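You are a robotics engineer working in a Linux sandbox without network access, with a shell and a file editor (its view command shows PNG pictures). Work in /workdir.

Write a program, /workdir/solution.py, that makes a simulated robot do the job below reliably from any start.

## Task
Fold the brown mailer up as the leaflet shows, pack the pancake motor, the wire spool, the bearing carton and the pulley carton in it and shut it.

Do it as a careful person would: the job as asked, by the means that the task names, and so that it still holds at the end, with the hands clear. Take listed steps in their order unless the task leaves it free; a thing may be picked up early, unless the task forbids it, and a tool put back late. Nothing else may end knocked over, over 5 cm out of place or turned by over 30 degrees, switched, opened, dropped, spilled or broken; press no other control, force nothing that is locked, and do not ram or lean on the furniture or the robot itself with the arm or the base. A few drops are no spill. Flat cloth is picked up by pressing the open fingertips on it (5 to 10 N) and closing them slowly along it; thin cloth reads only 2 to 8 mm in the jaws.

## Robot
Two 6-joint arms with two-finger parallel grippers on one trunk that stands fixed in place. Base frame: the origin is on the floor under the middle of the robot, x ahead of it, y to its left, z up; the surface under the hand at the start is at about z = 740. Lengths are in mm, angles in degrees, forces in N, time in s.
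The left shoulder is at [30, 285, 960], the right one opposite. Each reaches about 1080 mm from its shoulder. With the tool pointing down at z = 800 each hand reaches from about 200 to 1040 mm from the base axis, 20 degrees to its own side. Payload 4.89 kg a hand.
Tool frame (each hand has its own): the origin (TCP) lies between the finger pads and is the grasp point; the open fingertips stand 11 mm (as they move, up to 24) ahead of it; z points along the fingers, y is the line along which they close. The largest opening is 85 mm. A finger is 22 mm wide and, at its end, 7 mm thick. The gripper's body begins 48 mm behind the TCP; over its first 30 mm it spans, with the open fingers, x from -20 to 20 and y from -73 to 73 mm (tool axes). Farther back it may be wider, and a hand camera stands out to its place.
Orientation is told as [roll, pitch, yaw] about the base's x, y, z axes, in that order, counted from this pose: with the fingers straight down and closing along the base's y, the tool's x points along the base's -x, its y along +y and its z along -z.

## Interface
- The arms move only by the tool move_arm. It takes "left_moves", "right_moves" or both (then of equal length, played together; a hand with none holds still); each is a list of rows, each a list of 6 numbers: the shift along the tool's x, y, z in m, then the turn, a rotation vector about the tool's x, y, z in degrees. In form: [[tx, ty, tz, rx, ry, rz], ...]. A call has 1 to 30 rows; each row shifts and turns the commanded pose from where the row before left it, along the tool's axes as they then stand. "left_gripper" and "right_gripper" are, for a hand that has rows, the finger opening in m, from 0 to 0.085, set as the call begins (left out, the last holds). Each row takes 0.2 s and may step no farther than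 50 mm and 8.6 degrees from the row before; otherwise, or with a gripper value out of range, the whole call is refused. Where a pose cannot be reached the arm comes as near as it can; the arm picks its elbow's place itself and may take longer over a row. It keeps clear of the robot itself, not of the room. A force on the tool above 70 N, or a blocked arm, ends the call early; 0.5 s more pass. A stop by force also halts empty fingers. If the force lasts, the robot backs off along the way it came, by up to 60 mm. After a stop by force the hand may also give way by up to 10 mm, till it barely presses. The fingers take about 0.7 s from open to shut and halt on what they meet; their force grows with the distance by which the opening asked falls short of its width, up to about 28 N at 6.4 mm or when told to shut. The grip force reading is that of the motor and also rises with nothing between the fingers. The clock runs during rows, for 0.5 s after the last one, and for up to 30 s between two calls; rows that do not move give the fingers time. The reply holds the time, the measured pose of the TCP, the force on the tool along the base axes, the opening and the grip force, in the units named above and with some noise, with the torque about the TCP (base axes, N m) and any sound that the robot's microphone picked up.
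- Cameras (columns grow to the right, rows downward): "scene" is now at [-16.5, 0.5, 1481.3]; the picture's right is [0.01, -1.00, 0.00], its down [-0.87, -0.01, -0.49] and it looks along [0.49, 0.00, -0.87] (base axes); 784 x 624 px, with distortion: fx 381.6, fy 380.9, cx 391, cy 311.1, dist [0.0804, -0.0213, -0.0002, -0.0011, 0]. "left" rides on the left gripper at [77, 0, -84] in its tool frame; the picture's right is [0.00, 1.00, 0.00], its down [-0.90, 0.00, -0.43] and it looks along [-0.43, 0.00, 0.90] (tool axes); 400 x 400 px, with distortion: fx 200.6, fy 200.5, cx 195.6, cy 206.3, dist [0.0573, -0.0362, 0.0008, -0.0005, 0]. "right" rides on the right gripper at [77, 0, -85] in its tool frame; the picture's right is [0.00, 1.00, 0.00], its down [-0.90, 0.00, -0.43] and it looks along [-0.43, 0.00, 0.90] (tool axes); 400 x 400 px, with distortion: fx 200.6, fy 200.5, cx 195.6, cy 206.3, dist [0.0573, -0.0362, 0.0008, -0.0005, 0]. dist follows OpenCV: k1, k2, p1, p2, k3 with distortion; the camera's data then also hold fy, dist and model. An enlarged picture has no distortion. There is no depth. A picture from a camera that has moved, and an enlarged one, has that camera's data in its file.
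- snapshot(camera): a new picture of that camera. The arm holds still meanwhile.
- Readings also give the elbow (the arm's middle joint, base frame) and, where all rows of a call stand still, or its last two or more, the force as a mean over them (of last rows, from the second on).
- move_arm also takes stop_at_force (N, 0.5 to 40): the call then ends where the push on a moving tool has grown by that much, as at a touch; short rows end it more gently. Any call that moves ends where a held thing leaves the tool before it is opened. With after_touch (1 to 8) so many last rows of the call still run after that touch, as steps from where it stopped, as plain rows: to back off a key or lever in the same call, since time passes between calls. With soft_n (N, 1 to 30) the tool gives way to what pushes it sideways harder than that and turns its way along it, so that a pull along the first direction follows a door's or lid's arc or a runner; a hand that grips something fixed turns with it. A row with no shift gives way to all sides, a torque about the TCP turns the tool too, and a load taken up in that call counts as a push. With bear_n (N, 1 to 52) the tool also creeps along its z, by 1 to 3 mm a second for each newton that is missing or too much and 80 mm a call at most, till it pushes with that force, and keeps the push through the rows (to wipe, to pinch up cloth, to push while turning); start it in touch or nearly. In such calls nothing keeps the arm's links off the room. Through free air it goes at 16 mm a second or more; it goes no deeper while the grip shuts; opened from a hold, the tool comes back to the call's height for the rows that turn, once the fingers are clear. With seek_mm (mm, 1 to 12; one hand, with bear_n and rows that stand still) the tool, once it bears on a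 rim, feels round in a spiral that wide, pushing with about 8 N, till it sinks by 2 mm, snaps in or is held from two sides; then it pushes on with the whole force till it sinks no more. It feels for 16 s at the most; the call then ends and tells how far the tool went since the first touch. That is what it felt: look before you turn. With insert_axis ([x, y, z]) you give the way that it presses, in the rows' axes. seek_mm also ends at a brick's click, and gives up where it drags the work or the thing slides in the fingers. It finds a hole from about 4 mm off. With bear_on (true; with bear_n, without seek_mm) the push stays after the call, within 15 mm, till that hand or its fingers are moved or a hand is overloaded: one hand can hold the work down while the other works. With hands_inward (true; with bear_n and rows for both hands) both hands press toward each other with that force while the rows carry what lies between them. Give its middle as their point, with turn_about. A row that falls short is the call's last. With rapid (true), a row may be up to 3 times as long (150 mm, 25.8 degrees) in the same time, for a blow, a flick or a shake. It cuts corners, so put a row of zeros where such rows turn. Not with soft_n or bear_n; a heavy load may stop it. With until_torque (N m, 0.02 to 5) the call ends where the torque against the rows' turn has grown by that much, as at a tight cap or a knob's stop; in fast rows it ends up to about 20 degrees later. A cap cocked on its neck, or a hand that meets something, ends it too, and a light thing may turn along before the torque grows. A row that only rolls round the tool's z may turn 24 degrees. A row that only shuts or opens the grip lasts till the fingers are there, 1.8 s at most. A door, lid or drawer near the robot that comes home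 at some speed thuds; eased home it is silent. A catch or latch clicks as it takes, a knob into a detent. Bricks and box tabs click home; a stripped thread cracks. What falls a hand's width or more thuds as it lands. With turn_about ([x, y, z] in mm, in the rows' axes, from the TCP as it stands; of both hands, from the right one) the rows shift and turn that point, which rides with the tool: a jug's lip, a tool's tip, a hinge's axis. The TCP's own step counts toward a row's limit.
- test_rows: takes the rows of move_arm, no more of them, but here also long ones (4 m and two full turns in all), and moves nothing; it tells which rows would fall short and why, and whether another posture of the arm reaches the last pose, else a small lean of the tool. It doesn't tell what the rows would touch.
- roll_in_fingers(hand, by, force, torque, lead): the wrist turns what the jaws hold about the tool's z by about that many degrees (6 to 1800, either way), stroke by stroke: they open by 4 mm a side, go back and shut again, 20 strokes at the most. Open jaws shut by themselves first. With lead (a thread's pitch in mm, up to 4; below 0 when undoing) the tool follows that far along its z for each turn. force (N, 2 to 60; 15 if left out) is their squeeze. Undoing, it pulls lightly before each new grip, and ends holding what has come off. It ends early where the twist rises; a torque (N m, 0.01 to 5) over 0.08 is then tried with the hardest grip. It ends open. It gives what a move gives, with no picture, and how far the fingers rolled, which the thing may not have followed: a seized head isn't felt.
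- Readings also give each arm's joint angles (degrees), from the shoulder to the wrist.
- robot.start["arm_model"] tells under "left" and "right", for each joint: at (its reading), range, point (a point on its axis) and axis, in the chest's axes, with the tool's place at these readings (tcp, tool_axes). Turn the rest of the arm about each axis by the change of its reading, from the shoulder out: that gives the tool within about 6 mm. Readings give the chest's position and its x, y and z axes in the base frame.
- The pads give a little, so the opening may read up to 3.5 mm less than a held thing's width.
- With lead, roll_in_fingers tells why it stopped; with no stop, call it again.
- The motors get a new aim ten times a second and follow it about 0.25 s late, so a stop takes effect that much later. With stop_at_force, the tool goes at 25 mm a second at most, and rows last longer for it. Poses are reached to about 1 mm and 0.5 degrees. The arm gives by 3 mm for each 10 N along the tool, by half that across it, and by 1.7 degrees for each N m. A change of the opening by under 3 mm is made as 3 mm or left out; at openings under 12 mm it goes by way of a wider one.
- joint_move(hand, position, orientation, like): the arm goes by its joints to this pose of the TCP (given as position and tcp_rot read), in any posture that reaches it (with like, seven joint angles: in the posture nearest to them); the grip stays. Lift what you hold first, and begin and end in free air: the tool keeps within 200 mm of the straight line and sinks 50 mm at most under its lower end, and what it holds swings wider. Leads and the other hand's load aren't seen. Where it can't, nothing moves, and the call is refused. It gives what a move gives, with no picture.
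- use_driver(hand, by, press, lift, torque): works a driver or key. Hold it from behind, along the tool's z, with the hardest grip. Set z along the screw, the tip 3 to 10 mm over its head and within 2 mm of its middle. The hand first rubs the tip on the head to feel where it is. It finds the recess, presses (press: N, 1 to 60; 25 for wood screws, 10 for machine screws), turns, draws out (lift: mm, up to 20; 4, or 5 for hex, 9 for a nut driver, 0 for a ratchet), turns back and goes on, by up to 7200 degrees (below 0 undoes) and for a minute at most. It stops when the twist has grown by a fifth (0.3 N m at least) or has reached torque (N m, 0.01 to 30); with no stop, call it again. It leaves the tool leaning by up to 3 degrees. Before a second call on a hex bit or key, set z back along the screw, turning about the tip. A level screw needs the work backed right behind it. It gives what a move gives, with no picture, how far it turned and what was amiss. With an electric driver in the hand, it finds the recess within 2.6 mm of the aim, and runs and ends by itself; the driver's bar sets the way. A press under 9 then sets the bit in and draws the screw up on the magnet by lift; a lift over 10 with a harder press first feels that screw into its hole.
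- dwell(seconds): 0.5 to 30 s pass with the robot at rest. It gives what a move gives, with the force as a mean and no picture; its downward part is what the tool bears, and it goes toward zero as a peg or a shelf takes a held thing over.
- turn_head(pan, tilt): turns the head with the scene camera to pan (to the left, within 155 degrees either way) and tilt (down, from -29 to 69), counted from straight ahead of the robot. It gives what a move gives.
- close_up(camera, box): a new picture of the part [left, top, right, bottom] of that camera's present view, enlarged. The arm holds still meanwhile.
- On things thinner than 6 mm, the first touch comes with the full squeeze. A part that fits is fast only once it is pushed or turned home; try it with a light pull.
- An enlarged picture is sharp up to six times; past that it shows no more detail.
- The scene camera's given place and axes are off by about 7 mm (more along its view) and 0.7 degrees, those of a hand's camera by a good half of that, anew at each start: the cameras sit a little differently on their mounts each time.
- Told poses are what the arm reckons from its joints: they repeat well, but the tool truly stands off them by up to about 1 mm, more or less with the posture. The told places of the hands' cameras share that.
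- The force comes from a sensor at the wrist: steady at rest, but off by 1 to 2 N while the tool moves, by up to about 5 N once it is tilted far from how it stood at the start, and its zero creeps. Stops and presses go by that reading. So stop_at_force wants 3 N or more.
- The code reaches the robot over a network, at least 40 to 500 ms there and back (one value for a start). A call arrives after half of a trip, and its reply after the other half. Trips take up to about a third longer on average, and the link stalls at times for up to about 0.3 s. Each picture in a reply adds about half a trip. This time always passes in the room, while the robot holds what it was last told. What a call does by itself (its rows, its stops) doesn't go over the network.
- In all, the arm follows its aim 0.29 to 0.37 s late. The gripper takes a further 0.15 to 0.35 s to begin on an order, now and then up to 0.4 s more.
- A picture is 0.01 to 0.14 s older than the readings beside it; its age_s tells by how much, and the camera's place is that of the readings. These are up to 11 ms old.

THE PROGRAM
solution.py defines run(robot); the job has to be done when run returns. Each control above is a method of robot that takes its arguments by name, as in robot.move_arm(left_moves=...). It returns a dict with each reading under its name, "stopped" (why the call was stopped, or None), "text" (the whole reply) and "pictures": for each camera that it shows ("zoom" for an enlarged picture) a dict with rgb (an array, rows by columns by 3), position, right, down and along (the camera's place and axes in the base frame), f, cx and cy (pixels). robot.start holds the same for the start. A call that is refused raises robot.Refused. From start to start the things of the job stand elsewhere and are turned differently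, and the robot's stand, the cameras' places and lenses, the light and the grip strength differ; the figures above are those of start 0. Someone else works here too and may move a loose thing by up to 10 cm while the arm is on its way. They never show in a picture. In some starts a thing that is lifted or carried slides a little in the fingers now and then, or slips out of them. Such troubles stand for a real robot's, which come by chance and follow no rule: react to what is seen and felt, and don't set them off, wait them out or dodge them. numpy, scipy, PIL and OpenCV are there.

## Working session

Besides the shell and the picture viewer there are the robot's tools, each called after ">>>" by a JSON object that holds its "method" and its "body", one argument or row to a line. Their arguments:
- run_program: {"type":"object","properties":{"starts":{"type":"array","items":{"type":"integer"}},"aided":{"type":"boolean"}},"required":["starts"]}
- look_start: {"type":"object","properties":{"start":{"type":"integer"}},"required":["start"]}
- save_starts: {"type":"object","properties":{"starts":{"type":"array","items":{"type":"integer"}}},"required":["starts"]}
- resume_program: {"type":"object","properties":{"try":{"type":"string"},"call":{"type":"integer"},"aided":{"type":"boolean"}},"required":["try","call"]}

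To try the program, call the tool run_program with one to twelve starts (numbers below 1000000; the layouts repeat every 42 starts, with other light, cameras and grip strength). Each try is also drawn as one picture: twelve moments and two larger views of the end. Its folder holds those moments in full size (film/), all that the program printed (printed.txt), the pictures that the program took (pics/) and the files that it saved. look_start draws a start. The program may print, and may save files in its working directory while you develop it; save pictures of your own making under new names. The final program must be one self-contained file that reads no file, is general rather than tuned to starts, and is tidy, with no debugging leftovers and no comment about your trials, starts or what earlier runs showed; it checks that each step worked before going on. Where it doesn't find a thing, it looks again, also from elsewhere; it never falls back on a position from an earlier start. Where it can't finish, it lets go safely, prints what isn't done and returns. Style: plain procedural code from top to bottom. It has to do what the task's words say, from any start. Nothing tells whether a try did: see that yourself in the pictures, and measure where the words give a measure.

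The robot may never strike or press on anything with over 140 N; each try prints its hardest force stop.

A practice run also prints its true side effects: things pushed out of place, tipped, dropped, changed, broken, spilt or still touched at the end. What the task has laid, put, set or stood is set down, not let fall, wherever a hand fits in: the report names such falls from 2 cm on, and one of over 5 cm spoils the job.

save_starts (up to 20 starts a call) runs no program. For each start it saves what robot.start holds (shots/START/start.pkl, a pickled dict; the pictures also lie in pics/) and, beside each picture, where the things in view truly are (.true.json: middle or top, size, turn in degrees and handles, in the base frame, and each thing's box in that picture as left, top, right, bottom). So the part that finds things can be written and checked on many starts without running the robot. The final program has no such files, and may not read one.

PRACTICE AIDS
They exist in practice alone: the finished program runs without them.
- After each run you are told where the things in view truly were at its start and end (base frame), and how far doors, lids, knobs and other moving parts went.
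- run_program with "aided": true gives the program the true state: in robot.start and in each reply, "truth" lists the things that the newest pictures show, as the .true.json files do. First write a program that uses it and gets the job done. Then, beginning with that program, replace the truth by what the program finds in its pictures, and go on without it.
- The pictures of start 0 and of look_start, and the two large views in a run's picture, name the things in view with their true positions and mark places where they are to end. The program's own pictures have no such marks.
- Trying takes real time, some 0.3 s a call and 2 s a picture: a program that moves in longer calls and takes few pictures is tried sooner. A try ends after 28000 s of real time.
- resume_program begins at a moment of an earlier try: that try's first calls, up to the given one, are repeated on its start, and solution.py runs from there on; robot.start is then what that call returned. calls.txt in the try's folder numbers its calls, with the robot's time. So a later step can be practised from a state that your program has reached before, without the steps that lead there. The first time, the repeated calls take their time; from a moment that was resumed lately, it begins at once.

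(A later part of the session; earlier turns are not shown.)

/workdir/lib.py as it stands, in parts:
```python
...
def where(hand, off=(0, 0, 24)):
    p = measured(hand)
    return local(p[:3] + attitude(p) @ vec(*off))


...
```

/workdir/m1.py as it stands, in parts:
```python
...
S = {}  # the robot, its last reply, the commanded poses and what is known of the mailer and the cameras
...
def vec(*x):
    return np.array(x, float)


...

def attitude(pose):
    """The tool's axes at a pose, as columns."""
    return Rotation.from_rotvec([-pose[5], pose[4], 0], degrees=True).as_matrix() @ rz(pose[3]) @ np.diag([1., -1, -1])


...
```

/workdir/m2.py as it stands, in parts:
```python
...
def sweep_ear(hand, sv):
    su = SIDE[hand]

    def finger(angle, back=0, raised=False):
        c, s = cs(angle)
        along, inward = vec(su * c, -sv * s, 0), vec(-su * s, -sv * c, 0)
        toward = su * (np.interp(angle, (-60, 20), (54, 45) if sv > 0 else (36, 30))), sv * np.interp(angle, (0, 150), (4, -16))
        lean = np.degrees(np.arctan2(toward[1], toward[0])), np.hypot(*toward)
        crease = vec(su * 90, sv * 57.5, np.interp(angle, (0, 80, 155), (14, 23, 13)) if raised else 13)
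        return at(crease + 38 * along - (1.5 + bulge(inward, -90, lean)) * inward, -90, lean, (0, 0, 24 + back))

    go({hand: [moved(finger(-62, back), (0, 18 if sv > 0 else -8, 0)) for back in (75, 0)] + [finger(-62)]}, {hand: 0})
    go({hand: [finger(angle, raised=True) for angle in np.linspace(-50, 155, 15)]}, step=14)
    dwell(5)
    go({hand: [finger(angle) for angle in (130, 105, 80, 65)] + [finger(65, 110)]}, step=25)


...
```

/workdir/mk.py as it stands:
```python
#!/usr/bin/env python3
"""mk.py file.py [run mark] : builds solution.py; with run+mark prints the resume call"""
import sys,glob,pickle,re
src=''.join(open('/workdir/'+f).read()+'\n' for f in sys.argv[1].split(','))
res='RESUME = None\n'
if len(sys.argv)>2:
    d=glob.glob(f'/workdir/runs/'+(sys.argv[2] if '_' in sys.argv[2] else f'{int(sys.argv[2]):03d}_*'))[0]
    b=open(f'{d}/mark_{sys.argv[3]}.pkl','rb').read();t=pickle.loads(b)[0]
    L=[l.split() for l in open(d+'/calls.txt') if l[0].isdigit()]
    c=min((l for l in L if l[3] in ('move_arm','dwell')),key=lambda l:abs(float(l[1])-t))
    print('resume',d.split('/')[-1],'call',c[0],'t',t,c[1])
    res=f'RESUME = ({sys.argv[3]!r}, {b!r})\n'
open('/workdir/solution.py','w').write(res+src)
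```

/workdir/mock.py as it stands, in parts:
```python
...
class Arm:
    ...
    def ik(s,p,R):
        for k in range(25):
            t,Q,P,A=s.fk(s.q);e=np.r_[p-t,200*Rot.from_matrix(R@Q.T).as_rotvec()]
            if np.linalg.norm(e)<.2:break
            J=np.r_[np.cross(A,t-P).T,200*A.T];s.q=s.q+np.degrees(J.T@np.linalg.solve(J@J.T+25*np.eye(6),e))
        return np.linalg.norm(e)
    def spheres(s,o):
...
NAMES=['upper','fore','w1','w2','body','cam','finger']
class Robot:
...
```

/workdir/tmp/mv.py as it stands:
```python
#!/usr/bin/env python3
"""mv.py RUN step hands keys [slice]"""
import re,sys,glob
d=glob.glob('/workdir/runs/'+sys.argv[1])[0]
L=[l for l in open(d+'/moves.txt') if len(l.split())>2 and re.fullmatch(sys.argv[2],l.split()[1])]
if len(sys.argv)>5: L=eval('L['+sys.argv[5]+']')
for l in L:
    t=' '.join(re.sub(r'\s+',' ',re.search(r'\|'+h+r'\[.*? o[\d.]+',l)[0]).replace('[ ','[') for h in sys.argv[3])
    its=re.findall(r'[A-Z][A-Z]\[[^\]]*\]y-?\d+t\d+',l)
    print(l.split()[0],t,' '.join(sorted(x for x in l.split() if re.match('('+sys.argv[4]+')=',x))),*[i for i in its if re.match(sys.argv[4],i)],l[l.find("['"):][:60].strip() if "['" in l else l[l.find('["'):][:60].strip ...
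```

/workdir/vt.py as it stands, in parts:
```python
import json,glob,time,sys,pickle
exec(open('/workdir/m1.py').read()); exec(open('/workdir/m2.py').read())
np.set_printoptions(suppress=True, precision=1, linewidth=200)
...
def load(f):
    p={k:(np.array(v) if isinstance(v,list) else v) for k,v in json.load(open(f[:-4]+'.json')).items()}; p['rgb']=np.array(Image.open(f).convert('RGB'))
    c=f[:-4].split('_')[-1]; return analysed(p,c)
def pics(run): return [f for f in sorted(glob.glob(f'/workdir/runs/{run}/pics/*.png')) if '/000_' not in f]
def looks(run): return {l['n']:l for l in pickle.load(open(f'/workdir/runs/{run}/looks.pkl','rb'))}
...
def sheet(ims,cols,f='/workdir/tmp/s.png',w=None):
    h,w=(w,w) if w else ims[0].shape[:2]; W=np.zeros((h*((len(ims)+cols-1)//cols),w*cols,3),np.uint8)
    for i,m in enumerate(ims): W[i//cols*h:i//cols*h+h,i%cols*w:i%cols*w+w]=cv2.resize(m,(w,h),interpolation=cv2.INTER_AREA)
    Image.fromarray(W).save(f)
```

>>> {"method": "run_program", "body": {
  "starts": [0,5,9,17],
  "aided": true
}}

```text
start 0: the program ran to its end; ended at 646 s after 336 calls; force stops 0; side effects: none; picture: runs/040_start0/film.png
truly, at the start (base frame, mm): brown mailer middle [360.0, 152.0, 741.0], turned -83.0 degrees; pancake motor middle [409.0, -132.0, 764.0], turned -97.0 degrees; brown mailer inside top [364.0, 153.0, 743.0], turned -83.0 degrees; wire spool middle [400.0, -207.0, 758.0], turned -97.0 degrees; bearing carton middle [326.0, -122.0, 758.0], turned -97.0 degrees; pulley carton middle [317.0, -197.0, 759.0], turned -97.0 degrees; mailer leaflet middle [758.0, 172.0, 873.0], turned -88.0 degrees; brown mailer tuck flap middle [607.0, 184.0, 741.0], turned to -0.0 degrees (shut 90.0, open 0.0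); brown mailer lid middle [528.0, 174.0, 741.0], turned to -0.0 degrees (shut 90.0, open 0.0); brown mailer right lid wing middle [542.0, 71.0, 741.0], turned to 0.0 degrees (shut 90.0, open 0.0); brown mailer left lid wing middle [516.0, 276.0, 741.0], turned to 0.0 degrees (shut 90.0, open 0.0); brown mailer back wall middle [445.0, 163.0, 741.0], turned to -0.0 degrees (shut 90.0, open 0.0); brown mailer right back ear middle [458.0, 49.0, 741.0], turned to 0.0 degrees (shut 90.0, open 0.0); brown mailer left back ear middle [429.0, 277.0, 741.0], turned to 0.0 degrees (shut 90.0, open 0.0); brown mailer right outer wall middle [375.0, 31.0, 741.0], turned to -0.0 degrees (shut 90.0, open 0.0); brown mailer left outer wall middle [344.0, 274.0, 741.0], turned to -0.0 degrees (shut 90.0, open 0.0)
truly, at the end (base frame, mm): brown mailer middle [416.0, 173.0, 741.0], turned -92.0 degrees; spares board middle [363.0, -165.0, 744.0], turned -97.0 degrees; brown mailer left wall top middle [419.0, 263.0, 799.0], turned to 93.2 degrees (shut 90.0, open 0.0); brown mailer right wall top middle [412.0, 83.0, 799.0], turned to 91.2 degrees (shut 90.0, open 0.0); brown mailer left outer wall middle [419.0, 267.0, 771.0], turned to 89.5 degrees (shut 90.0, open 0.0); brown mailer left lid wing middle [419.0, 255.0, 776.0], turned to 90.4 degrees (shut 90.0, open 0.0); brown mailer left inner wall middle [419.0, 259.0, 771.0], turned to 86.1 degrees (shut 90.0, open 0.0); brown mailer right outer wall middle [412.0, 80.0, 771.0], turned to 89.5 degrees (shut 90.0, open 0.0); brown mailer right inner wall middle [412.0, 87.0, 771.0], turned to 88.1 degrees (shut 90.0, open 0.0); brown mailer right lid wing middle [413.0, 92.0, 776.0], turned to 91.9 degrees (shut 90.0, open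 0.0); blue shop towel middle [520.0, 677.0, 754.0], its own corners [[543.0, 669.0, 741.0], [576.0, 736.0, 743.0], [553.0, 695.0, 761.0], [436.0, 594.0, 741.0]], 29% lying open; brown mailer lid middle [416.0, 173.0, 797.0], turned to 91.3 degrees (shut 90.0, open 0.0); brown mailer back wall middle [472.0, 171.0, 771.0], turned to 91.1 degrees (shut 90.0, open 0.0); brown mailer tuck flap middle [362.0, 175.0, 769.0], turned to 88.2 degrees (shut 90.0, open 0.0); brown mailer front wall middle [359.0, 175.0, 770.0], turned to 89.3 degrees (shut 90.0, open 0.0); mailer leaflet middle [758.0, 172.0, 873.0], turned -88.0 degrees
truly, parts that move: brown mailer tuck flap turns from 90 (shut) to 0 (open) degrees: -0 at the start, -11.8 to 115.1 on the way, 88.2 at the end; brown mailer lid turns from 90 (shut) to 0 (open) degrees: -0 at the start, -73.1 to 91.4 on the way, 91.3 at the end; brown mailer right lid wing turns from 90 (shut) to 0 (open) degrees: 0 at the start, 0 to 156 on the way, 91.9 at the end; brown mailer left lid wing turns from 90 (shut) to 0 (open) degrees: 0 at the start, 0 to 153.6 on the way, 90.4 at the end; brown mailer back wall turns from 90 (shut) to 0 (open) degrees: -0 at the start, -0 to 162.1 on the way, 91.1 at the end; brown mailer right back ear turns from 90 (shut) to 0 (open) degrees: 0 at the start, -78.9 to 148.5 on the way, 89.5 at the end; brown mailer left back ear turns from 90 (shut) to 0 (open) degrees: 0 at the start, -78.9 to 151.8 on the way, 89.5 at the end; brown mailer right outer wall turns from 90 (shut) to 0 (open) degrees: -0 at the start, -0 to 90.5 on the way, 89.5 at the end
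The mailer is folded, packed and shut.

start 5: the program ran to its end; ended at 673 s after 353 calls; force stops 1, the hardest at 70 N; side effects: none; picture: runs/040_start5/film.png
truly, at the start (base frame, mm): brown mailer middle [308.0, 211.0, 741.0], turned -94.0 degrees; pancake motor middle [451.0, -177.0, 764.0], turned -109.0 degrees; brown mailer inside top [312.0, 211.0, 743.0], turned -94.0 degrees; wire spool middle [426.0, -249.0, 758.0], turned -109.0 degrees; bearing carton middle [371.0, -149.0, 758.0], turned -109.0 degrees; pulley carton middle [346.0, -221.0, 759.0], turned -109.0 degrees; spares board middle [399.0, -199.0, 744.0], turned -109.0 degrees; mailer leaflet middle [742.0, 199.0, 873.0], turned -79.0 degrees; brown mailer tuck flap middle [557.0, 193.0, 741.0], turned to -0.0 degrees (shut 90.0, open 0.0); brown mailer right lid wing middle [470.0, 96.0, 741.0], turned to 0.0 degrees (shut 90.0, open 0.0); brown mailer lid middle [477.0, 199.0, 741.0], turned to -0.0 degrees (shut 90.0, open 0.0); brown mailer back wall middle [393.0, 205.0, 741.0], turned to -0.0 degrees (shut 90.0, open 0.0); brown mailer right back ear middle [384.0, 91.0, 741.0], turned to 0.0 degrees (shut 90.0, open 0.0); brown mailer left lid wing middle [485.0, 302.0, 741.0], turned to 0.0 degrees (shut 90.0, open 0.0); brown mailer left back ear middle [400.0, 320.0, 741.0], turned to 0.0 degrees (shut 90.0, open 0.0); brown mailer right inner wall middle [295.0, 25.0, 741.0], turned to 0.0 degrees (shut 90.0, open 0.0)
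truly, at the end (base frame, mm): brown mailer middle [415.0, 171.0, 741.0], turned -91.0 degrees; spares board middle [399.0, -199.0, 744.0], turned -109.0 degrees; brown mailer left wall top middle [417.0, 261.0, 799.0], turned to 93.3 degrees (shut 90.0, open 0.0); brown mailer right wall top middle [413.0, 80.0, 799.0], turned to 92.7 degrees (shut 90.0, open 0.0); brown mailer left outer wall middle [417.0, 264.0, 771.0], turned to 89.5 degrees (shut 90.0, open 0.0); brown mailer left lid wing middle [418.0, 252.0, 776.0], turned to 92.2 degrees (shut 90.0, open 0.0); brown mailer left inner wall middle [417.0, 257.0, 771.0], turned to 86.0 degrees (shut 90.0, open 0.0); brown mailer right outer wall middle [413.0, 77.0, 771.0], turned to 89.5 degrees (shut 90.0, open 0.0); brown mailer right inner wall middle [413.0, 84.0, 771.0], turned to 86.6 degrees (shut 90.0, open 0.0); brown mailer right lid wing middle [414.0, 90.0, 776.0], turned to 93.6 degrees (shut 90.0, open 0.0); blue shop towel middle [520.0, 677.0, 754.0], its own corners [[543.0, 669.0, 741.0], [576.0, 736.0, 743.0], [553.0, 695.0, 761.0], [436.0, 594.0, 741.0]], 29% lying open; brown mailer lid middle [416.0, 171.0, 797.0], turned to 91.3 degrees (shut 90.0, open 0.0); brown mailer back wall middle [471.0, 169.0, 771.0], turned to 91.0 degrees (shut 90.0, open 0.0); brown mailer tuck flap middle [362.0, 172.0, 769.0], turned to 88.2 degrees (shut 90.0, open 0.0); brown mailer front wall middle [358.0, 172.0, 770.0], turned to 89.3 degrees (shut 90.0, open 0.0); mailer leaflet middle [744.0, 196.0, 873.0], turned -79.0 degrees
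truly, parts that move: brown mailer tuck flap turns from 90 (shut) to 0 (open) degrees: -0 at the start, -9.3 to 116 on the way, 88.2 at the end; brown mailer right lid wing turns from 90 (shut) to 0 (open) degrees: 0 at the start, 0 to 158.8 on the way, 93.6 at the end; brown mailer lid turns from 90 (shut) to 0 (open) degrees: -0 at the start, -75.3 to 91.4 on the way, 91.3 at the end; brown mailer back wall turns from 90 (shut) to 0 (open) degrees: -0 at the start, -0 to 162.2 on the way, 91 at the end; brown mailer right back ear turns from 90 (shut) to 0 (open) degrees: 0 at the start, -78.8 to 155.9 on the way, 89.5 at the end; brown mailer left lid wing turns from 90 (shut) to 0 (open) degrees: 0 at the start, 0 to 156.6 on the way, 92.2 at the end; brown mailer left back ear turns from 90 (shut) to 0 (open) degrees: 0 at the start, -78.8 to 150.9 on the way, 89.5 at the end; brown mailer right inner wall turns from 90 (shut) to 0 (open) degrees: 0 at the start, 0 to 109.8 on the way, 86.6 at the end
Trying to fold the right ears in: a hand met something.
The mailer is folded, packed and shut.

start 9: the program ran to its end; ended at 438 s after 243 calls; force stops 1, the hardest at 70 N; side effects: none; picture: runs/040_start9/film.png
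truly, at the start (base frame, mm): brown mailer middle [306.0, 135.0, 741.0], turned -101.0 degrees; pancake motor middle [430.0, -127.0, 764.0], turned -80.0 degrees; brown mailer inside top [310.0, 134.0, 743.0], turned -101.0 degrees; wire spool middle [444.0, -201.0, 758.0], turned -80.0 degrees; bearing carton middle [348.0, -141.0, 758.0], turned -80.0 degrees; pulley carton middle [361.0, -216.0, 759.0], turned -80.0 degrees; spares board middle [396.0, -171.0, 744.0], turned -80.0 degrees; mailer leaflet middle [754.0, 188.0, 873.0], turned -86.0 degrees; brown mailer tuck flap middle [551.0, 86.0, 741.0], turned to -0.0 degrees (shut 90.0, open 0.0); brown mailer lid middle [472.0, 101.0, 741.0], turned to -0.0 degrees (shut 90.0, open 0.0); brown mailer left lid wing middle [494.0, 203.0, 741.0], turned to 0.0 degrees (shut 90.0, open 0.0); brown mailer right lid wing middle [453.0, 0.0, 741.0], turned to 0.0 degrees (shut 90.0, open 0.0); brown mailer back wall middle [390.0, 118.0, 741.0], turned to -0.0 degrees (shut 90.0, open 0.0); brown mailer left back ear middle [411.0, 231.0, 741.0], turned to 0.0 degrees (shut 90.0, open 0.0); brown mailer right back ear middle [366.0, 6.0, 741.0], turned to 0.0 degrees (shut 90.0, open 0.0); brown mailer left outer wall middle [330.0, 255.0, 741.0], turned to -0.0 degrees (shut 90.0, open 0.0)
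truly, at the end (base frame, mm): brown mailer middle [396.0, 219.0, 791.0], turned -107.0 degrees; pancake motor middle [430.0, -127.0, 764.0], turned -80.0 degrees; brown mailer inside top [399.0, 218.0, 788.0], turned -107.0 degrees; wire spool middle [444.0, -201.0, 758.0], turned -80.0 degrees; bearing carton middle [348.0, -141.0, 758.0], turned -80.0 degrees; pulley carton middle [361.0, -216.0, 759.0], turned -80.0 degrees; brown mailer left wall top middle [474.0, 329.0, 813.0], turned to 54.9 degrees (shut 90.0, open 0.0); brown mailer left front ear middle [432.0, 302.0, 832.0], turned to 88.5 degrees (shut 90.0, open 0.0); brown mailer left outer wall middle [447.0, 320.0, 802.0], turned to 51.6 degrees (shut 90.0, open 0.0); brown mailer left inner wall middle [482.0, 300.0, 821.0], turned to 42.8 degrees (shut 90.0, open 0.0); spares board middle [396.0, -171.0, 744.0], turned -80.0 degrees; brown mailer left back ear middle [460.0, 294.0, 775.0], turned to 88.2 degrees (shut 90.0, open 0.0); brown mailer front wall middle [396.0, 219.0, 855.0], turned to 89.2 degrees (shut 90.0, open 0.0); brown mailer right wall top middle [420.0, 117.0, 817.0], turned to 90.0 degrees (shut 90.0, open 0.0); brown mailer right outer wall middle [394.0, 122.0, 804.0], turned to 89.5 degrees (shut 90.0, open 0.0); brown mailer left lid wing middle [552.0, 280.0, 754.0], turned to 0.9 degrees (shut 90.0, open 0.0)
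truly, parts that move: brown mailer tuck flap turns from 90 (shut) to 0 (open) degrees: -0 at the start, -9.4 to 89.5 on the way, 10.7 at the end; brown mailer lid turns from 90 (shut) to 0 (open) degrees: -0 at the start, -74.4 to 32.6 on the way, -36.9 at the end; brown mailer left lid wing turns from 90 (shut) to 0 (open) degrees: 0 at the start, 0 to 1.4 on the way, 0.9 at the end; brown mailer right lid wing turns from 90 (shut) to 0 (open) degrees: 0 at the start, 0 to 1.6 on the way, 1.3 at the end; brown mailer back wall turns from 90 (shut) to 0 (open) degrees: -0 at the start, -0 to 162.1 on the way, 88.3 at the end; brown mailer left back ear turns from 90 (shut) to 0 (open) degrees: 0 at the start, -78.8 to 154.1 on the way, 88.2 at the end; brown mailer right back ear turns from 90 (shut) to 0 (open) degrees: 0 at the start, -78.8 to 154.3 on the way, 89.5 at the end; brown mailer left outer wall turns from 90 (shut) to 0 (open) degrees: -0 at the start, -0 to 90.5 on the way, 51.6 at the end
Trying to roll the left side wall in: a hand met something.
Trying to see how the mailer stands: the mailer was not where it should be.
Trying to roll the left side wall in: the mailer was not where it should be.
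Trying to see how the mailer stands: the mailer was not where it should be.
Trying to roll the left side wall in: the mailer was not where it should be.
Not done: roll the left side wall in; bring the box within reach; pack the wire spool; pack the bearing carton; pack the pancake motor; pack the pulley carton; fold the left wing in; fold the right wing in; fold the tuck flap; lower the lid; tuck the lid in.

start 17: the program ran to its end; ended at 522 s after 284 calls; force stops 0; side effects: none; picture: runs/040_start17/film.png
truly, at the start (base frame, mm): brown mailer middle [382.0, 129.0, 741.0], turned -121.0 degrees; pancake motor middle [401.0, -146.0, 764.0], turned -56.0 degrees; brown mailer inside top [385.0, 127.0, 743.0], turned -121.0 degrees; wire spool middle [443.0, -209.0, 758.0], turned -56.0 degrees; bearing carton middle [331.0, -193.0, 758.0], turned -56.0 degrees; pulley carton middle [374.0, -256.0, 759.0], turned -56.0 degrees; mailer leaflet middle [768.0, 152.0, 873.0], turned -95.0 degrees; brown mailer left lid wing middle [581.0, 128.0, 741.0], turned to 0.0 degrees (shut 90.0, open 0.0); brown mailer left back ear middle [514.0, 183.0, 741.0], turned to 0.0 degrees (shut 90.0, open 0.0); brown mailer lid middle [527.0, 41.0, 741.0], turned to -0.0 degrees (shut 90.0, open 0.0); brown mailer tuck flap middle [595.0, -1.0, 741.0], turned to -0.0 degrees (shut 90.0, open 0.0); brown mailer left inner wall middle [480.0, 288.0, 741.0], turned to 0.0 degrees (shut 90.0, open 0.0); brown mailer left wall top middle [463.0, 261.0, 741.0], turned to 0.0 degrees (shut 90.0, open 0.0); brown mailer left outer wall middle [446.0, 234.0, 741.0], turned to -0.0 degrees (shut 90.0, open 0.0); brown mailer back wall middle [455.0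, 85.0, 741.0], turned to -0.0 degrees (shut 90.0, open 0.0); spares board middle [387.0, -201.0, 744.0], turned -56.0 degrees
truly, at the end (base frame, mm): brown mailer middle [420.0, 171.0, 741.0], turned -90.0 degrees; pancake motor middle [401.0, -146.0, 764.0], turned -56.0 degrees; brown mailer inside top [424.0, 171.0, 743.0], turned -90.0 degrees; wire spool middle [443.0, 164.0, 752.0], turned -56.0 degrees; bearing carton middle [361.0, -201.0, 758.0], turned -58.0 degrees; pulley carton middle [374.0, -256.0, 759.0], turned -56.0 degrees; brown mailer left lid wing middle [511.0, 275.0, 844.0], turned to 1.1 degrees (shut 90.0, open 0.0); brown mailer right lid wing middle [511.0, 68.0, 844.0], turned to 1.2 degrees (shut 90.0, open 0.0); spares board middle [387.0, -201.0, 744.0], turned -56.0 degrees; brown mailer left wall top middle [420.0, 261.0, 799.0], turned to 93.6 degrees (shut 90.0, open 0.0); brown mailer right wall top middle [421.0, 81.0, 800.0], turned to 89.5 degrees (shut 90.0, open 0.0); brown mailer left outer wall middle [420.0, 265.0, 771.0], turned to 89.5 degrees (shut 90.0, open 0.0); brown mailer left back ear middle [452.0, 261.0, 769.0], turned to 89.5 degrees (shut 90.0, open 0.0); brown mailer left inner wall middle [420.0, 257.0, 771.0], turned to 85.7 degrees (shut 90.0, open 0.0); brown mailer right outer wall middle [421.0, 77.0, 771.0], turned to 89.5 degrees (shut 90.0, open 0.0); brown mailer right back ear middle [453.0, 81.0, 769.0], turned to 89.5 degrees (shut 90.0, open 0.0)
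truly, parts that move: brown mailer left lid wing turns from 90 (shut) to 0 (open) degrees: 0 at the start, 0 to 1.3 on the way, 1.1 at the end; brown mailer left back ear turns from 90 (shut) to 0 (open) degrees: 0 at the start, -78.9 to 151.1 on the way, 89.5 at the end; brown mailer lid turns from 90 (shut) to 0 (open) degrees: -0 at the start, -73.9 to 35.1 on the way, -36.6 at the end; brown mailer tuck flap turns from 90 (shut) to 0 (open) degrees: -0 at the start, -10.2 to 89.8 on the way, 10.4 at the end; brown mailer left inner wall turns from 90 (shut) to 0 (open) degrees: 0 at the start, 0 to 108.2 on the way, 85.7 at the end; brown mailer left wall top turns from 90 (shut) to 0 (open) degrees: 0 at the start, 0 to 99.3 on the way, 93.6 at the end; brown mailer left outer wall turns from 90 (shut) to 0 (open) degrees: -0 at the start, -0 to 90.5 on the way, 89.5 at the end; brown mailer back wall turns from 90 (shut) to 0 (open) degrees: -0 at the start, -0 to 162.1 on the way, 89.3 at the end
Trying to pack the bearing carton: a finger came down on something.
Trying to pack the bearing carton: a finger came down on something.
Trying to pack the bearing carton: a finger came down on something.
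Not done: pack the bearing carton; pack the pancake motor; pack the pulley carton; fold the left wing in; fold the right wing in; fold the tuck flap; lower the lid; tuck the lid in.
```

```bash
cd /workdir
for n in 0 5 9 17; do echo "--- $n"; grep -E "FAIL|!!" runs/040_start$n/log.txt | cut -c1-150; done; python3 tmp/mv.py 040_start9 'rollL|let' lr 'LO|LT|LI' 0:12; grep -A4 "== sideL" runs/040_start9/log.txt | cut -c1-150; echo; python3 tmp/mv.py 040_start5 'earsR' lr 'RBE|RFE|back|front' 0:14;  sed -n '/== bc/,$p' runs/040_start17/log.txt | cut -c1-100|grep -v look; python3 tmp/mv.py 040_start17 'bc' r 'BC|PC' 0:6
```

```text
--- 0
  !! 303.7 ['stopped in row 3 (right hand): the held thing left the tool; the commanded pose is now the measured one']
  !! 310.4 ['stopped in row 1 (right hand): the held thing left the tool; the commanded pose is now the measured one']
  !! 324.9 ['heard: click, click']
  !! 376.4 ['stopped in row 3 (left hand): the held thing left the tool; the commanded pose is now the measured one']
  !! 387.1 ['heard: click, click']
  !! 480.9 ["stopped in row 4 (right hand): the force on the tool changed by as much as was asked; the commanded pose now lies on the row's line, as f
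  !! 503.9 ["stopped in row 4 (right hand): the force on the tool changed by as much as was asked; the commanded pose now lies on the row's line, as f
  !! 623.1 ['stopped in row 4 (left hand): the held thing left the tool; the commanded pose is now the measured one']
--- 5
  !! 245.4 ['stopped in row 6 (left hand): the force on the tool passed its limit at 70 N (the readings are from after the stop); the commanded pose i
  FAIL a hand met something ['fold_ears:677', 'sweep_ear:667', 'go:178']
  !! 335.9 ['stopped in row 3 (right hand): the held thing left the tool; the commanded pose is now the measured one']
  !! 345.5 ['heard: click, click']
  !! 410.1 ['stopped in row 1 (left hand): the held thing left the tool; the commanded pose is now the measured one']
  !! 414.3 ['heard: click, click']
  !! 486.8 ["stopped in row 4 (right hand): the force on the tool changed by as much as was asked; the commanded pose now lies on the row's line, as f
--- 9
  !! 316.5 ['heard: click, click']
  !! 378.0 ['stopped in row 1 (right hand): the force on the tool passed its limit at 70 N (the readings are from after the stop); the commanded pose 
  FAIL a hand met something ['roll_side:734', 'go:178']
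  FAIL the mailer was not where it should be ['survey:1012']
  FAIL the mailer was not where it should be ['roll_side:727', 'hold_base:652', 'hold:468']
  FAIL the mailer was not where it should be ['survey:1012']
  FAIL the mailer was not where it should be ['roll_side:727', 'hold_base:652', 'hold:468']
--- 17
  !! 322.6 ['heard: click, click']
  !! 384.8 ['stopped in row 3 (left hand): the held thing left the tool; the commanded pose is now the measured one']
  !! 394.2 ['heard: click, click']
  !! 460.1 ["stopped in row 3 (right hand): the force on the tool changed by as much as was asked; the commanded pose now lies on the row's line, as f
  FAIL a finger came down on something ['pack:836']
  !! 487.5 ["stopped in row 3 (right hand): the force on the tool changed by as much as was asked; the commanded pose now lies on the row's line, as f
  FAIL a finger came down on something ['pack:836']
  !! 516.0 ["stopped in row 3 (right hand): the force on the tool changed by as much as was asked; the commanded pose now lies on the row's line, as f
  FAIL a finger came down on something ['pack:836']
368.9 |l[-164.3 -1. 63.2] F[-0.4 1.5 3.3] o40.5 |r[46.3 1.4 4.3] F[6.3 -4.3 35.2] o0.0 LI=8 LO=50 LT=33 
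371.2 |l[-84.1 -0.7 63. ] F[-0.5 1.6 3.7] o40.5 |r[46.3 1.4 4.3] F[4.8 -3.9 34.1] o0.0 LI=8 LO=89 LT=39 
374.0 |l[-73.7 0.4 32.2] F[0.6 -0.1 3. ] o40.8 |r[46.2 1.5 4.3] F[4.7 -3.7 33.8] o0.0 LI=32 LO=90 LT=99 
375.3 |l[-80.4 -0.1 17.6] F[2.1 1.5 1.1] o27.3 |r[46.2 1.5 4.3] F[4.5 -3.4 34.3] o0.0 LI=59 LO=90 LT=99 
376.9 |l[-81.1 -0.4 17.8] F[8.2 0.5 0.1] o23.7 |r[45.9 1.4 4.2] F[3.8 -3.3 34.5] o0.0 LI=63 LO=89 LT=97 
378.0 |l[-83.8 -0.4 19.8] F[-3.6 0.2 3.7] o19.2 |r[45.1 1.8 4.9] F[0.5 0.4 3.2] o0.0 LI=83 LO=89 LT=83 ['stopped in row 1 (right hand): the force on the tool passe
380.3 |l[-83.2 -0.7 20.9] F[0.4 -0.2 0.7] o32.1 |r[44.9 1.8 5. ] F[-0.5 -0.3 2.4] o0.0 LI=74 LO=88 LT=79 
383.6 |l[-83.6 -0.9 109. ] F[-0.3 0. -0.4] o32.1 |r[66.9 1.4 91.3] F[-0.8 0.4 0.1] o0.0 LI=64 LO=86 LT=73 
384.7 |l[-83.1 -1.3 150.8] F[-0.3 0.4 -0.1] o31.2 |r[66.8 1.3 150.7] F[-0.3 1. 0.2] o0.0 LI=49 LO=63 LT=62 
387.9 |l[-237.9 -36.1 206. ] F[-0.2 0.3 0.4] o31.2 |r[330.7 -52.6 204.3] F[-0.6 0. -0.2] o0.0 LI=43 LO=52 LT=55 
399.2 |l[-173.2 0.1 137.9] F[-0.1 1.2 2.7] o31.2 |r[57.6 0.3 142.2] F[-0.4 -0.1 0.7] o85.2 LI=43 LO=52 LT=55 
400.9 |l[-173.4 -0.1 137.9] F[0. 0.8 2.3] o31.2 |r[44.8 0.1 124.6] F[-0.3 0.4 0.7] o0.0 LI=43 LO=52 LT=55 
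== sideL 327
  look#26 q0.93 d[-1.   0.6 -0.1] err[ 0.9 -0.3 -0.6] front=89/89 back=88/88 lid=-39/-37 tuck=9
  look#27 q0.92 d[1.9 4.  0.2] err[ 1.8  2.7 -0.4] front=90/89 back=88/88 lid=-36/-37 tuck=9 LO=51 LT=31/33 LI=9/8
== rollL 367
  !! 378.0 ['stopped in row 1 (right hand): the force on the tool passed its limit at 70 N (the readings are from after the stop); the commanded pose 

233.7 |l[-186.8 -3.2 122.7] F[-0.3 -0.2 0. ] o50.4 |r[44.4 -1.1 108.1] F[0.4 0.2 -0.5] o0.0 RBE=-44 RFE=-43 back=86 front=89 
237.2 |l[-54.7 -0.8 132.6] F[0. -0.5 0.4] o50.4 |r[219.2 106.6 121.4] F[-0.5 1. -2.8] o0.0 RBE=-44 back=86 front=89 
238.8 |l[-44.6 -0.9 125.1] F[0.3 -0.3 0.5] o0.0 |r[219.1 106.6 121.4] F[-0.5 1.5 -2.4] o0.0 RBE=-44 back=86 front=89 
240.9 |l[-44.2 -0.9 10.9] F[0.2 -0.5 1. ] o0.0 |r[218. 106.6 121.6] F[-0.3 1.2 -3. ] o0.0 back=86 front=89 
242.5 |l[-44.3 -0.6 4.9] F[-1.5 -7.6 32.3] o0.0 |r[218. 106.2 122.1] F[-0.1 1.3 -3.1] o0.0 back=86 front=89 
243.5 |l[-44.3 -0.5 4.9] F[-1.3 -9.3 38.5] o0.0 |r[217.9 106.1 122.1] F[-0.2 1.2 -2.8] o0.0 back=86 front=89 
245.4 |l[-45.1 1.4 5.2] F[1.2 -1.3 4.8] o0.0 |r[98.1 116.6 18.1] F[-0.1 1.2 -2.8] o0.0 RBE=-43 back=91 front=89 ['stopped in row 6 (left hand): the force on the tool passed
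262.8 |l[-55.2 -1. 128.3] F[-0.1 -0.6 0.4] o0.0 |r[228.8 105.3 130.5] F[-0.2 1.1 -2.2] o85.2 RBE=-43 back=91 front=89 
263.9 |l[-45.2 -0.7 124.8] F[0.2 -0.8 0.4] o0.0 |r[228.9 105. 130.6] F[-0.2 1.3 -2.2] o85.2 RBE=-43 back=91 front=89 
265.9 |l[-45.2 -1. 10.2] F[0.2 -0.4 0.6] o0.0 |r[228.8 103.9 130.4] F[-0.4 1.1 -2.9] o85.2 back=91 front=89 
267.5 |l[-45.1 -0.8 4.6] F[-1.2 -7.5 35.1] o0.0 |r[228.9 103.2 130.7] F[-0.9 1. -2.9] o85.2 back=91 front=89 
269.5 |l[-45.1 -0.7 4.6] F[-0.8 -7.7 35.6] o0.0 |r[92.7 100.5 14.2] F[1.8 2.9 -3.2] o0.0 RBE=-42 back=92 front=89 
274.1 |l[-45.1 -0.6 4.6] F[-0.9 -7.5 35.1] o0.0 |r[60.9 31.2 13.2] F[-0.1 0.4 -2.6] o0.0 RBE=156 RFE=-43 back=84 front=89 
279.8 |l[-45. -0.4 4.6] F[-0.8 -6.6 34.7] o0.0 |r[61. 31.4 13.1] F[0.4 0.9 -2.3] o0.0 RBE=156 RFE=-43 back=84 front=89 
== bc 450
  spot#34 [49.5 33.4]f9e[ 0.2 -0.5  0.1]
  spot#35 [48.4 31.8]f9e[ 0.3 -0.1 -0. ]
  !! 460.1 ["stopped in row 3 (right hand): the force on the tool changed by as much as was asked; t
  FAIL a finger came down on something ['pack:836']
== let 460
== see 465
== bc 473
  spot#38
  spot#39
  spot#40 [49.9 38. ]f9e[-2.6 -3.4 -0.1]
  spot#41 [48.5 32. ]f9e[-0.1 -1.  -0.5]
  !! 487.5 ["stopped in row 3 (right hand): the force on the tool changed by as much as was asked; t
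  FAIL a finger came down on something ['pack:836']
== let 488
== see 494
== bc 502
  spot#44
  spot#45
  spot#46 [49.7 38.1]f9e[-2.4 -3.   0.1]
  spot#47 [48.4 31.9]f9e[-0.2 -0.9 -0.1]
  !! 516.0 ["stopped in row 3 (right hand): the force on the tool changed by as much as was asked; t
  FAIL a finger came down on something ['pack:836']
== let 516
452.2 |r[200.2 -19.4 152.2] F[-0.6 -0.3 -1. ] o50.4  BC[363.  -88.6  18. ]y-56t0 PC[426.1 -45.7  19. ]y-56t0 
453.8 |r[350.3 -32.2 183.1] F[-1.1 -0.1 -0.9] o85.1  BC[363.  -88.6  18. ]y-56t0 PC[426.1 -45.7  19. ]y-56t0 
456.0 |r[320.9 -23.8 92.8] F[-0.6 -0.1 -0.6] o85.1  BC[363.  -88.6  18. ]y-56t0 PC[426.1 -45.7  19. ]y-56t0 
457.8 |r[363.4 -87.7 53.9] F[-0.7 -0.4 -0.7] o66.5  BC[371.1 -61.6  18. ]y-58t0 PC[426.1 -45.7  19. ]y-56t0 
460.1 |r[363.2 -87.1 26.7] F[-1.3 0. 0.4] o66.5  BC[371.1 -58.6  18. ]y-58t0 PC[426.1 -45.7  19. ]y-56t0 ["stopped in row 3 (right hand): the force on the tool chang
475.5 |r[201. -20. 163.7] F[-0.1 0.3 -0.6] o85.1  BC[370.6 -61.   18. ]y-58t0 PC[425.7 -48.4  19. ]y-56t0 
```

```bash
cd /workdir && python3 - <<'E'
import pickle
for l in pickle.load(open('runs/040_start5/looks.pkl','rb')):
    t=l['truth'].get('mailer leaflet')
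    if t: print(l['n'],l['step'],t['centre'][:2],t['yaw'],end=' | ')
print(); print(t, [ (k,v) for k,v in pickle.load(open('runs/040_start5/looks.pkl','rb'))[0]['truth'].get('mailer leaflet',{}).items()])
E
python3 mock.py 5 | grep -E "leaflet|ears"; python3 tmp/mv.py 040_start5 'earsL' lr 'LBE|LFE|back|front|lid' 4:12; grep -A3 "== earsR" runs/040_start5/log.txt | cut -c1-140 | head -3
cat > tmp/a.py <<'E'
exec(open('/workdir/vt.py').read())
P=pics('040_start17'); ims=[load(P[n-1])['rgb'] for n in (31,38,39,41)]
sheet(ims,4,w=400)
E
python3 tmp/a.py
```

```text
9 slide [742.0, 199.0] -79.0 | 16 back [742.0, 199.0] -79.0 | 
None []
   MOCK earsL 667 {'left leaflet': 6}
   MOCK earsL 668 {'left leaflet': 7}
   MOCK earsL 667 {'left self': 37, 'left finger~left front ear': 2}
   MOCK earsL 668 {'left self': 44}
   MOCK earsR 667 {'right finger~right front ear': 2}
199.9 |l[-218.9 103.5 121. ] F[1.6 -0.7 0.7] o0.0 |r[42.6 1. 4.6] F[8.5 -5.8 29.5] o0.0 back=89 front=90 lid=-40 
200.9 |l[-218.9 103.3 120.9] F[1.7 -0.9 0.6] o0.0 |r[42.5 1.1 4.5] F[10. -7.2 36.2] o0.0 back=89 front=90 lid=-40 
202.9 |l[-91.3 98.8 14.3] F[-1.3 1.8 2.1] o0.0 |r[42.5 1.3 4.5] F[9.4 -6.9 35.8] o0.0 LBE=-40 back=97 front=90 
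207.6 |l[-60. 29.1 13.4] F[2.2 -1.9 1.4] o0.0 |r[42.2 1.5 4.5] F[9. -6. 36.2] o0.0 LBE=151 LFE=-43 back=86 front=90 
213.2 |l[-60.1 29.3 13.3] F[1.9 -1.5 1.2] o0.0 |r[42.3 1.9 4.4] F[8.4 -5.3 35.7] o0.0 LBE=151 LFE=-43 back=86 front=90 
215.9 |l[-192.9 18.4 91. ] F[2.1 -1.2 0.4] o0.0 |r[42.2 2.1 4.4] F[8. -5.1 35.4] o0.0 back=86 front=90 lid=-40 
218.0 |l[-90.3 -101.2 13.2] F[1.4 -1.5 0.9] o0.0 |r[42. 2.2 4.4] F[7.5 -5.4 35.8] o0.0 LFE=-42 back=86 front=90 lid=-40 
221.8 |l[-60.2 -31.3 13.1] F[-0.4 -0.3 0.7] o0.0 |r[41.9 2.3 4.4] F[6.9 -4.8 35.4] o0.0 LBE=88 LFE=159 back=86 front=90 
== earsR 232
  look#22 q0.93 d[ 0.1 -1.2 -0.1] err[ 1.5  0.7 -0.1] front=90/89 back=85/86 lid=-38/-40 tuck=9/10 RFE=-43 RBE=-46/-44
  !! 245.4 ['stopped in row 6 (left hand): the force on the tool passed its limit at 70 N (the readings are from after the stop); the comman
```

View /workdir/tmp/s.png

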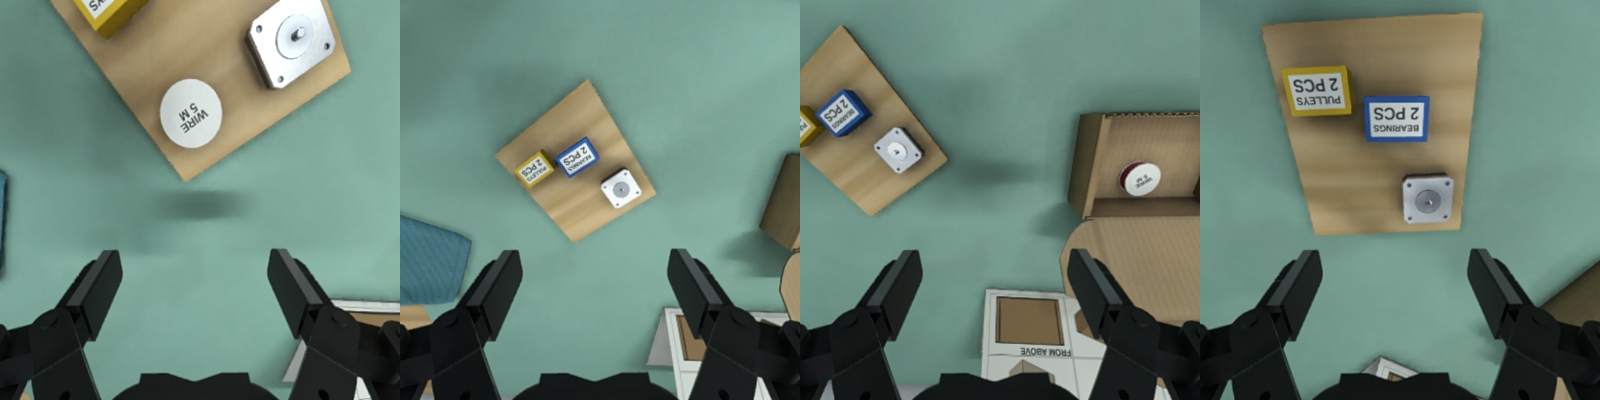

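```bash
cd /workdir && cat > tmp/earc.py <<'E'
import sys; sys.path.insert(0,'/workdir'); import mock
from mock import *
src=open('/workdir/m1.py').read()+open('/workdir/m2.py').read(); g=mock.G; exec(src,g); S=g['S']
P,O=g['POINTS'],g['OWNERS'];mid=np.array([P[O==n].mean(0) for n in range(O.max()+1)])[O];mock.CLOUD=np.r_[P,(P+(mid-P)*.35)[::3]],np.r_[O,O[::3]]
names=list(g['PANELS'])
for n in (5,10):
 r=Robot(n); g['begin'](r); S['box'].update(x=472,y=205,yaw=-90,front=90,back=85,lid=-42,tuck=9,**{f'{h} {e} ear':-44 for h in('left','right') for e in('front','back')})
 cloud=g['placed'](S['box'],*mock.CLOUD); lf=[t for t in r.start['truth'] if t['name']=='mailer leaflet'][0]; c,a0=np.array(lf['centre'][:2]),np.radians(lf['yaw']+90)
 for hand in ('left','right'):
  arm=r.arm[hand]; su=g['SIDE'][hand]; rec=[]
  def go(paths,grip=None,**k):
    for p in np.atleast_2d(paths[hand]):
        a=S['cmd'][hand]
        for t in np.linspace(0,1,9)[1:]:
            q=a+(p-a)*t; arm.ik(q[:3],g['attitude'](q)); Z=arm.spheres(0)
            D=np.linalg.norm(Z[:,None,:3]-cloud[None],axis=2)-Z[:,3:4]
            w=D[:,np.isin(mock.CLOUD[1],[names.index(hand+' wing'),names.index('lid')])].min()
            e=D[:,mock.CLOUD[1]==names.index(hand+' back ear')].min()
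            A=(Z[:,:2]-c)@[np.cos(a0),np.sin(a0)]; B=(Z[:,:2]-c)@[-np.sin(a0),np.cos(a0)]; kk=(Z[:,2]-Z[:,3]<1005)&(abs(B)<215+Z[:,3])
            m=np.where(kk,(-108+(np.minimum(Z[:,2],1005)-740)*.45-A)*.91-Z[:,3],999)
            rec.append((w,e,m.min(),Z[m.argmin(),4]))
        S['cmd'][hand]=p; R_=np.array(rec[-8:]); out.append(f"w{R_[:,0].min():.0f} e{R_[:,1].min():.0f} L{R_[:,2].min():.0f}{NAMES[int(R_[R_[:,2].argmin(),3])][:2]}")
  g['go']=go; g['dwell']=lambda s:0; out=[]
  go({hand:[g['PARK'][hand],g['at']((220*su,105,120),-100,(90-90*su,45))]}); g['sweep_ear'](hand,1); print(n,hand,' | '.join(out[1:10]))
E
python3 tmp/earc.py; python3 - <<'E'
s=open('/workdir/m2.py').read()
def rep(a,b):
    global s
    assert s.count(a)==1,(a,s.count(a))
    s=s.replace(a,b)
rep("sv * np.interp(angle, (0, 150), (4, -16))","sv * np.interp(angle, (-50, 10, 150), (-3, 3, -16))")
rep("crease = vec(su * 90, sv * 57.5,","crease = vec(su * np.interp(angle, (-62, -10), (108, 90)), sv * 57.5,")
open('/workdir/m2.py','w').write(s)
E
python3 tmp/earc.py
```

```text
5 left w84 e122 L442up | w35 e37 L10fi | w-5 e6 L-10bo | w-12 e-9 L-8bo | w-10 e-8 L6bo | w-7 e-6 L7bo | w-1 e-6 L11bo | w7 e-4 L19bo | w16 e4 L29bo
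5 right w85 e122 L126fi | w35 e38 L72fi | w-5 e6 L48fi | w-12 e-9 L50fi | w-10 e-8 L64fi | w-7 e-6 L67fi | w-1 e-6 L73fi | w7 e-3 L82fi | w16 e6 L93fi
10 left w84 e122 L454up | w35 e37 L21fi | w-5 e6 L2bo | w-12 e-9 L3bo | w-10 e-8 L18bo | w-7 e-6 L19bo | w-1 e-6 L24bo | w7 e-4 L31bo | w16 e4 L42bo
10 right w85 e122 L118fi | w35 e38 L67fi | w-5 e6 L45fi | w-12 e-9 L47fi | w-10 e-8 L62fi | w-7 e-6 L65fi | w-1 e-6 L70fi | w7 e-3 L79fi | w16 e6 L90fi
5 left w84 e122 L442up | w45 e48 L21fi | w6 e8 L-1bo | w3 e-4 L1bo | w3 e-5 L15bo | w6 e-5 L17bo | w9 e-5 L19bo | w13 e-2 L25bo | w17 e4 L43fi
5 right w85 e122 L126fi | w45 e48 L83fi | w6 e8 L52fi | w3 e-4 L54fi | w3 e-5 L68fi | w6 e-4 L70fi | w9 e-5 L75fi | w13 e-2 L83fi | w17 e6 L93fi
10 left w84 e122 L454up | w45 e48 L32fi | w6 e8 L11bo | w3 e-4 L13bo | w3 e-5 L28bo | w6 e-5 L29bo | w9 e-5 L32bo | w13 e-2 L38bo | w17 e4 L46bo
10 right w85 e122 L118fi | w45 e48 L77fi | w6 e8 L49fi | w3 e-4 L50fi | w3 e-5 L65fi | w6 e-4 L67fi | w9 e-5 L72fi | w13 e-2 L80fi | w17 e6 L90fi
```

```bash
cd /workdir && sed -i 's/(-50, 10, 150), (-3, 3, -16))/(-50, 10, 150), (-6, 2, -16))/; s/(0, 18 if sv > 0 else -8, 0)/(0, 16 if sv > 0 else -8, 0)/' m2.py && python3 tmp/earc.py | cut -c1-120; sed -i 's/if m<48:bad\[h+. self.\]/if m<60:bad[h+" self"]/' mock.py; ./mk.py m1.py,m2.py,dev.py; python3 mock.py 5 | grep -E "leaflet|self|ears"
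```

```text
5 left w84 e122 L442up | w45 e47 L26fi | w4 e5 L5fi | w3 e-4 L6fi | w4 e-5 L20bo | w7 e-5 L22bo | w10 e-5 L23bo | w14 e-
5 right w85 e122 L126fi | w45 e47 L88fi | w4 e5 L54fi | w3 e-4 L56fi | w4 e-5 L68fi | w7 e-4 L71fi | w10 e-5 L76fi | w14
10 left w84 e122 L454up | w45 e47 L37fi | w4 e5 L17fi | w3 e-4 L18fi | w4 e-5 L31fi | w7 e-5 L33fi | w10 e-5 L36bo | w14
10 right w85 e122 L118fi | w45 e47 L82fi | w4 e5 L51fi | w3 e-4 L52fi | w4 e-5 L65fi | w7 e-4 L68fi | w10 e-5 L72fi | w1
   MOCK earsL 667 {'left leaflet': 5}
   MOCK earsL 667 {'left finger~left front ear': 1}
   MOCK earsR 667 {'right finger~right front ear': 1}
```

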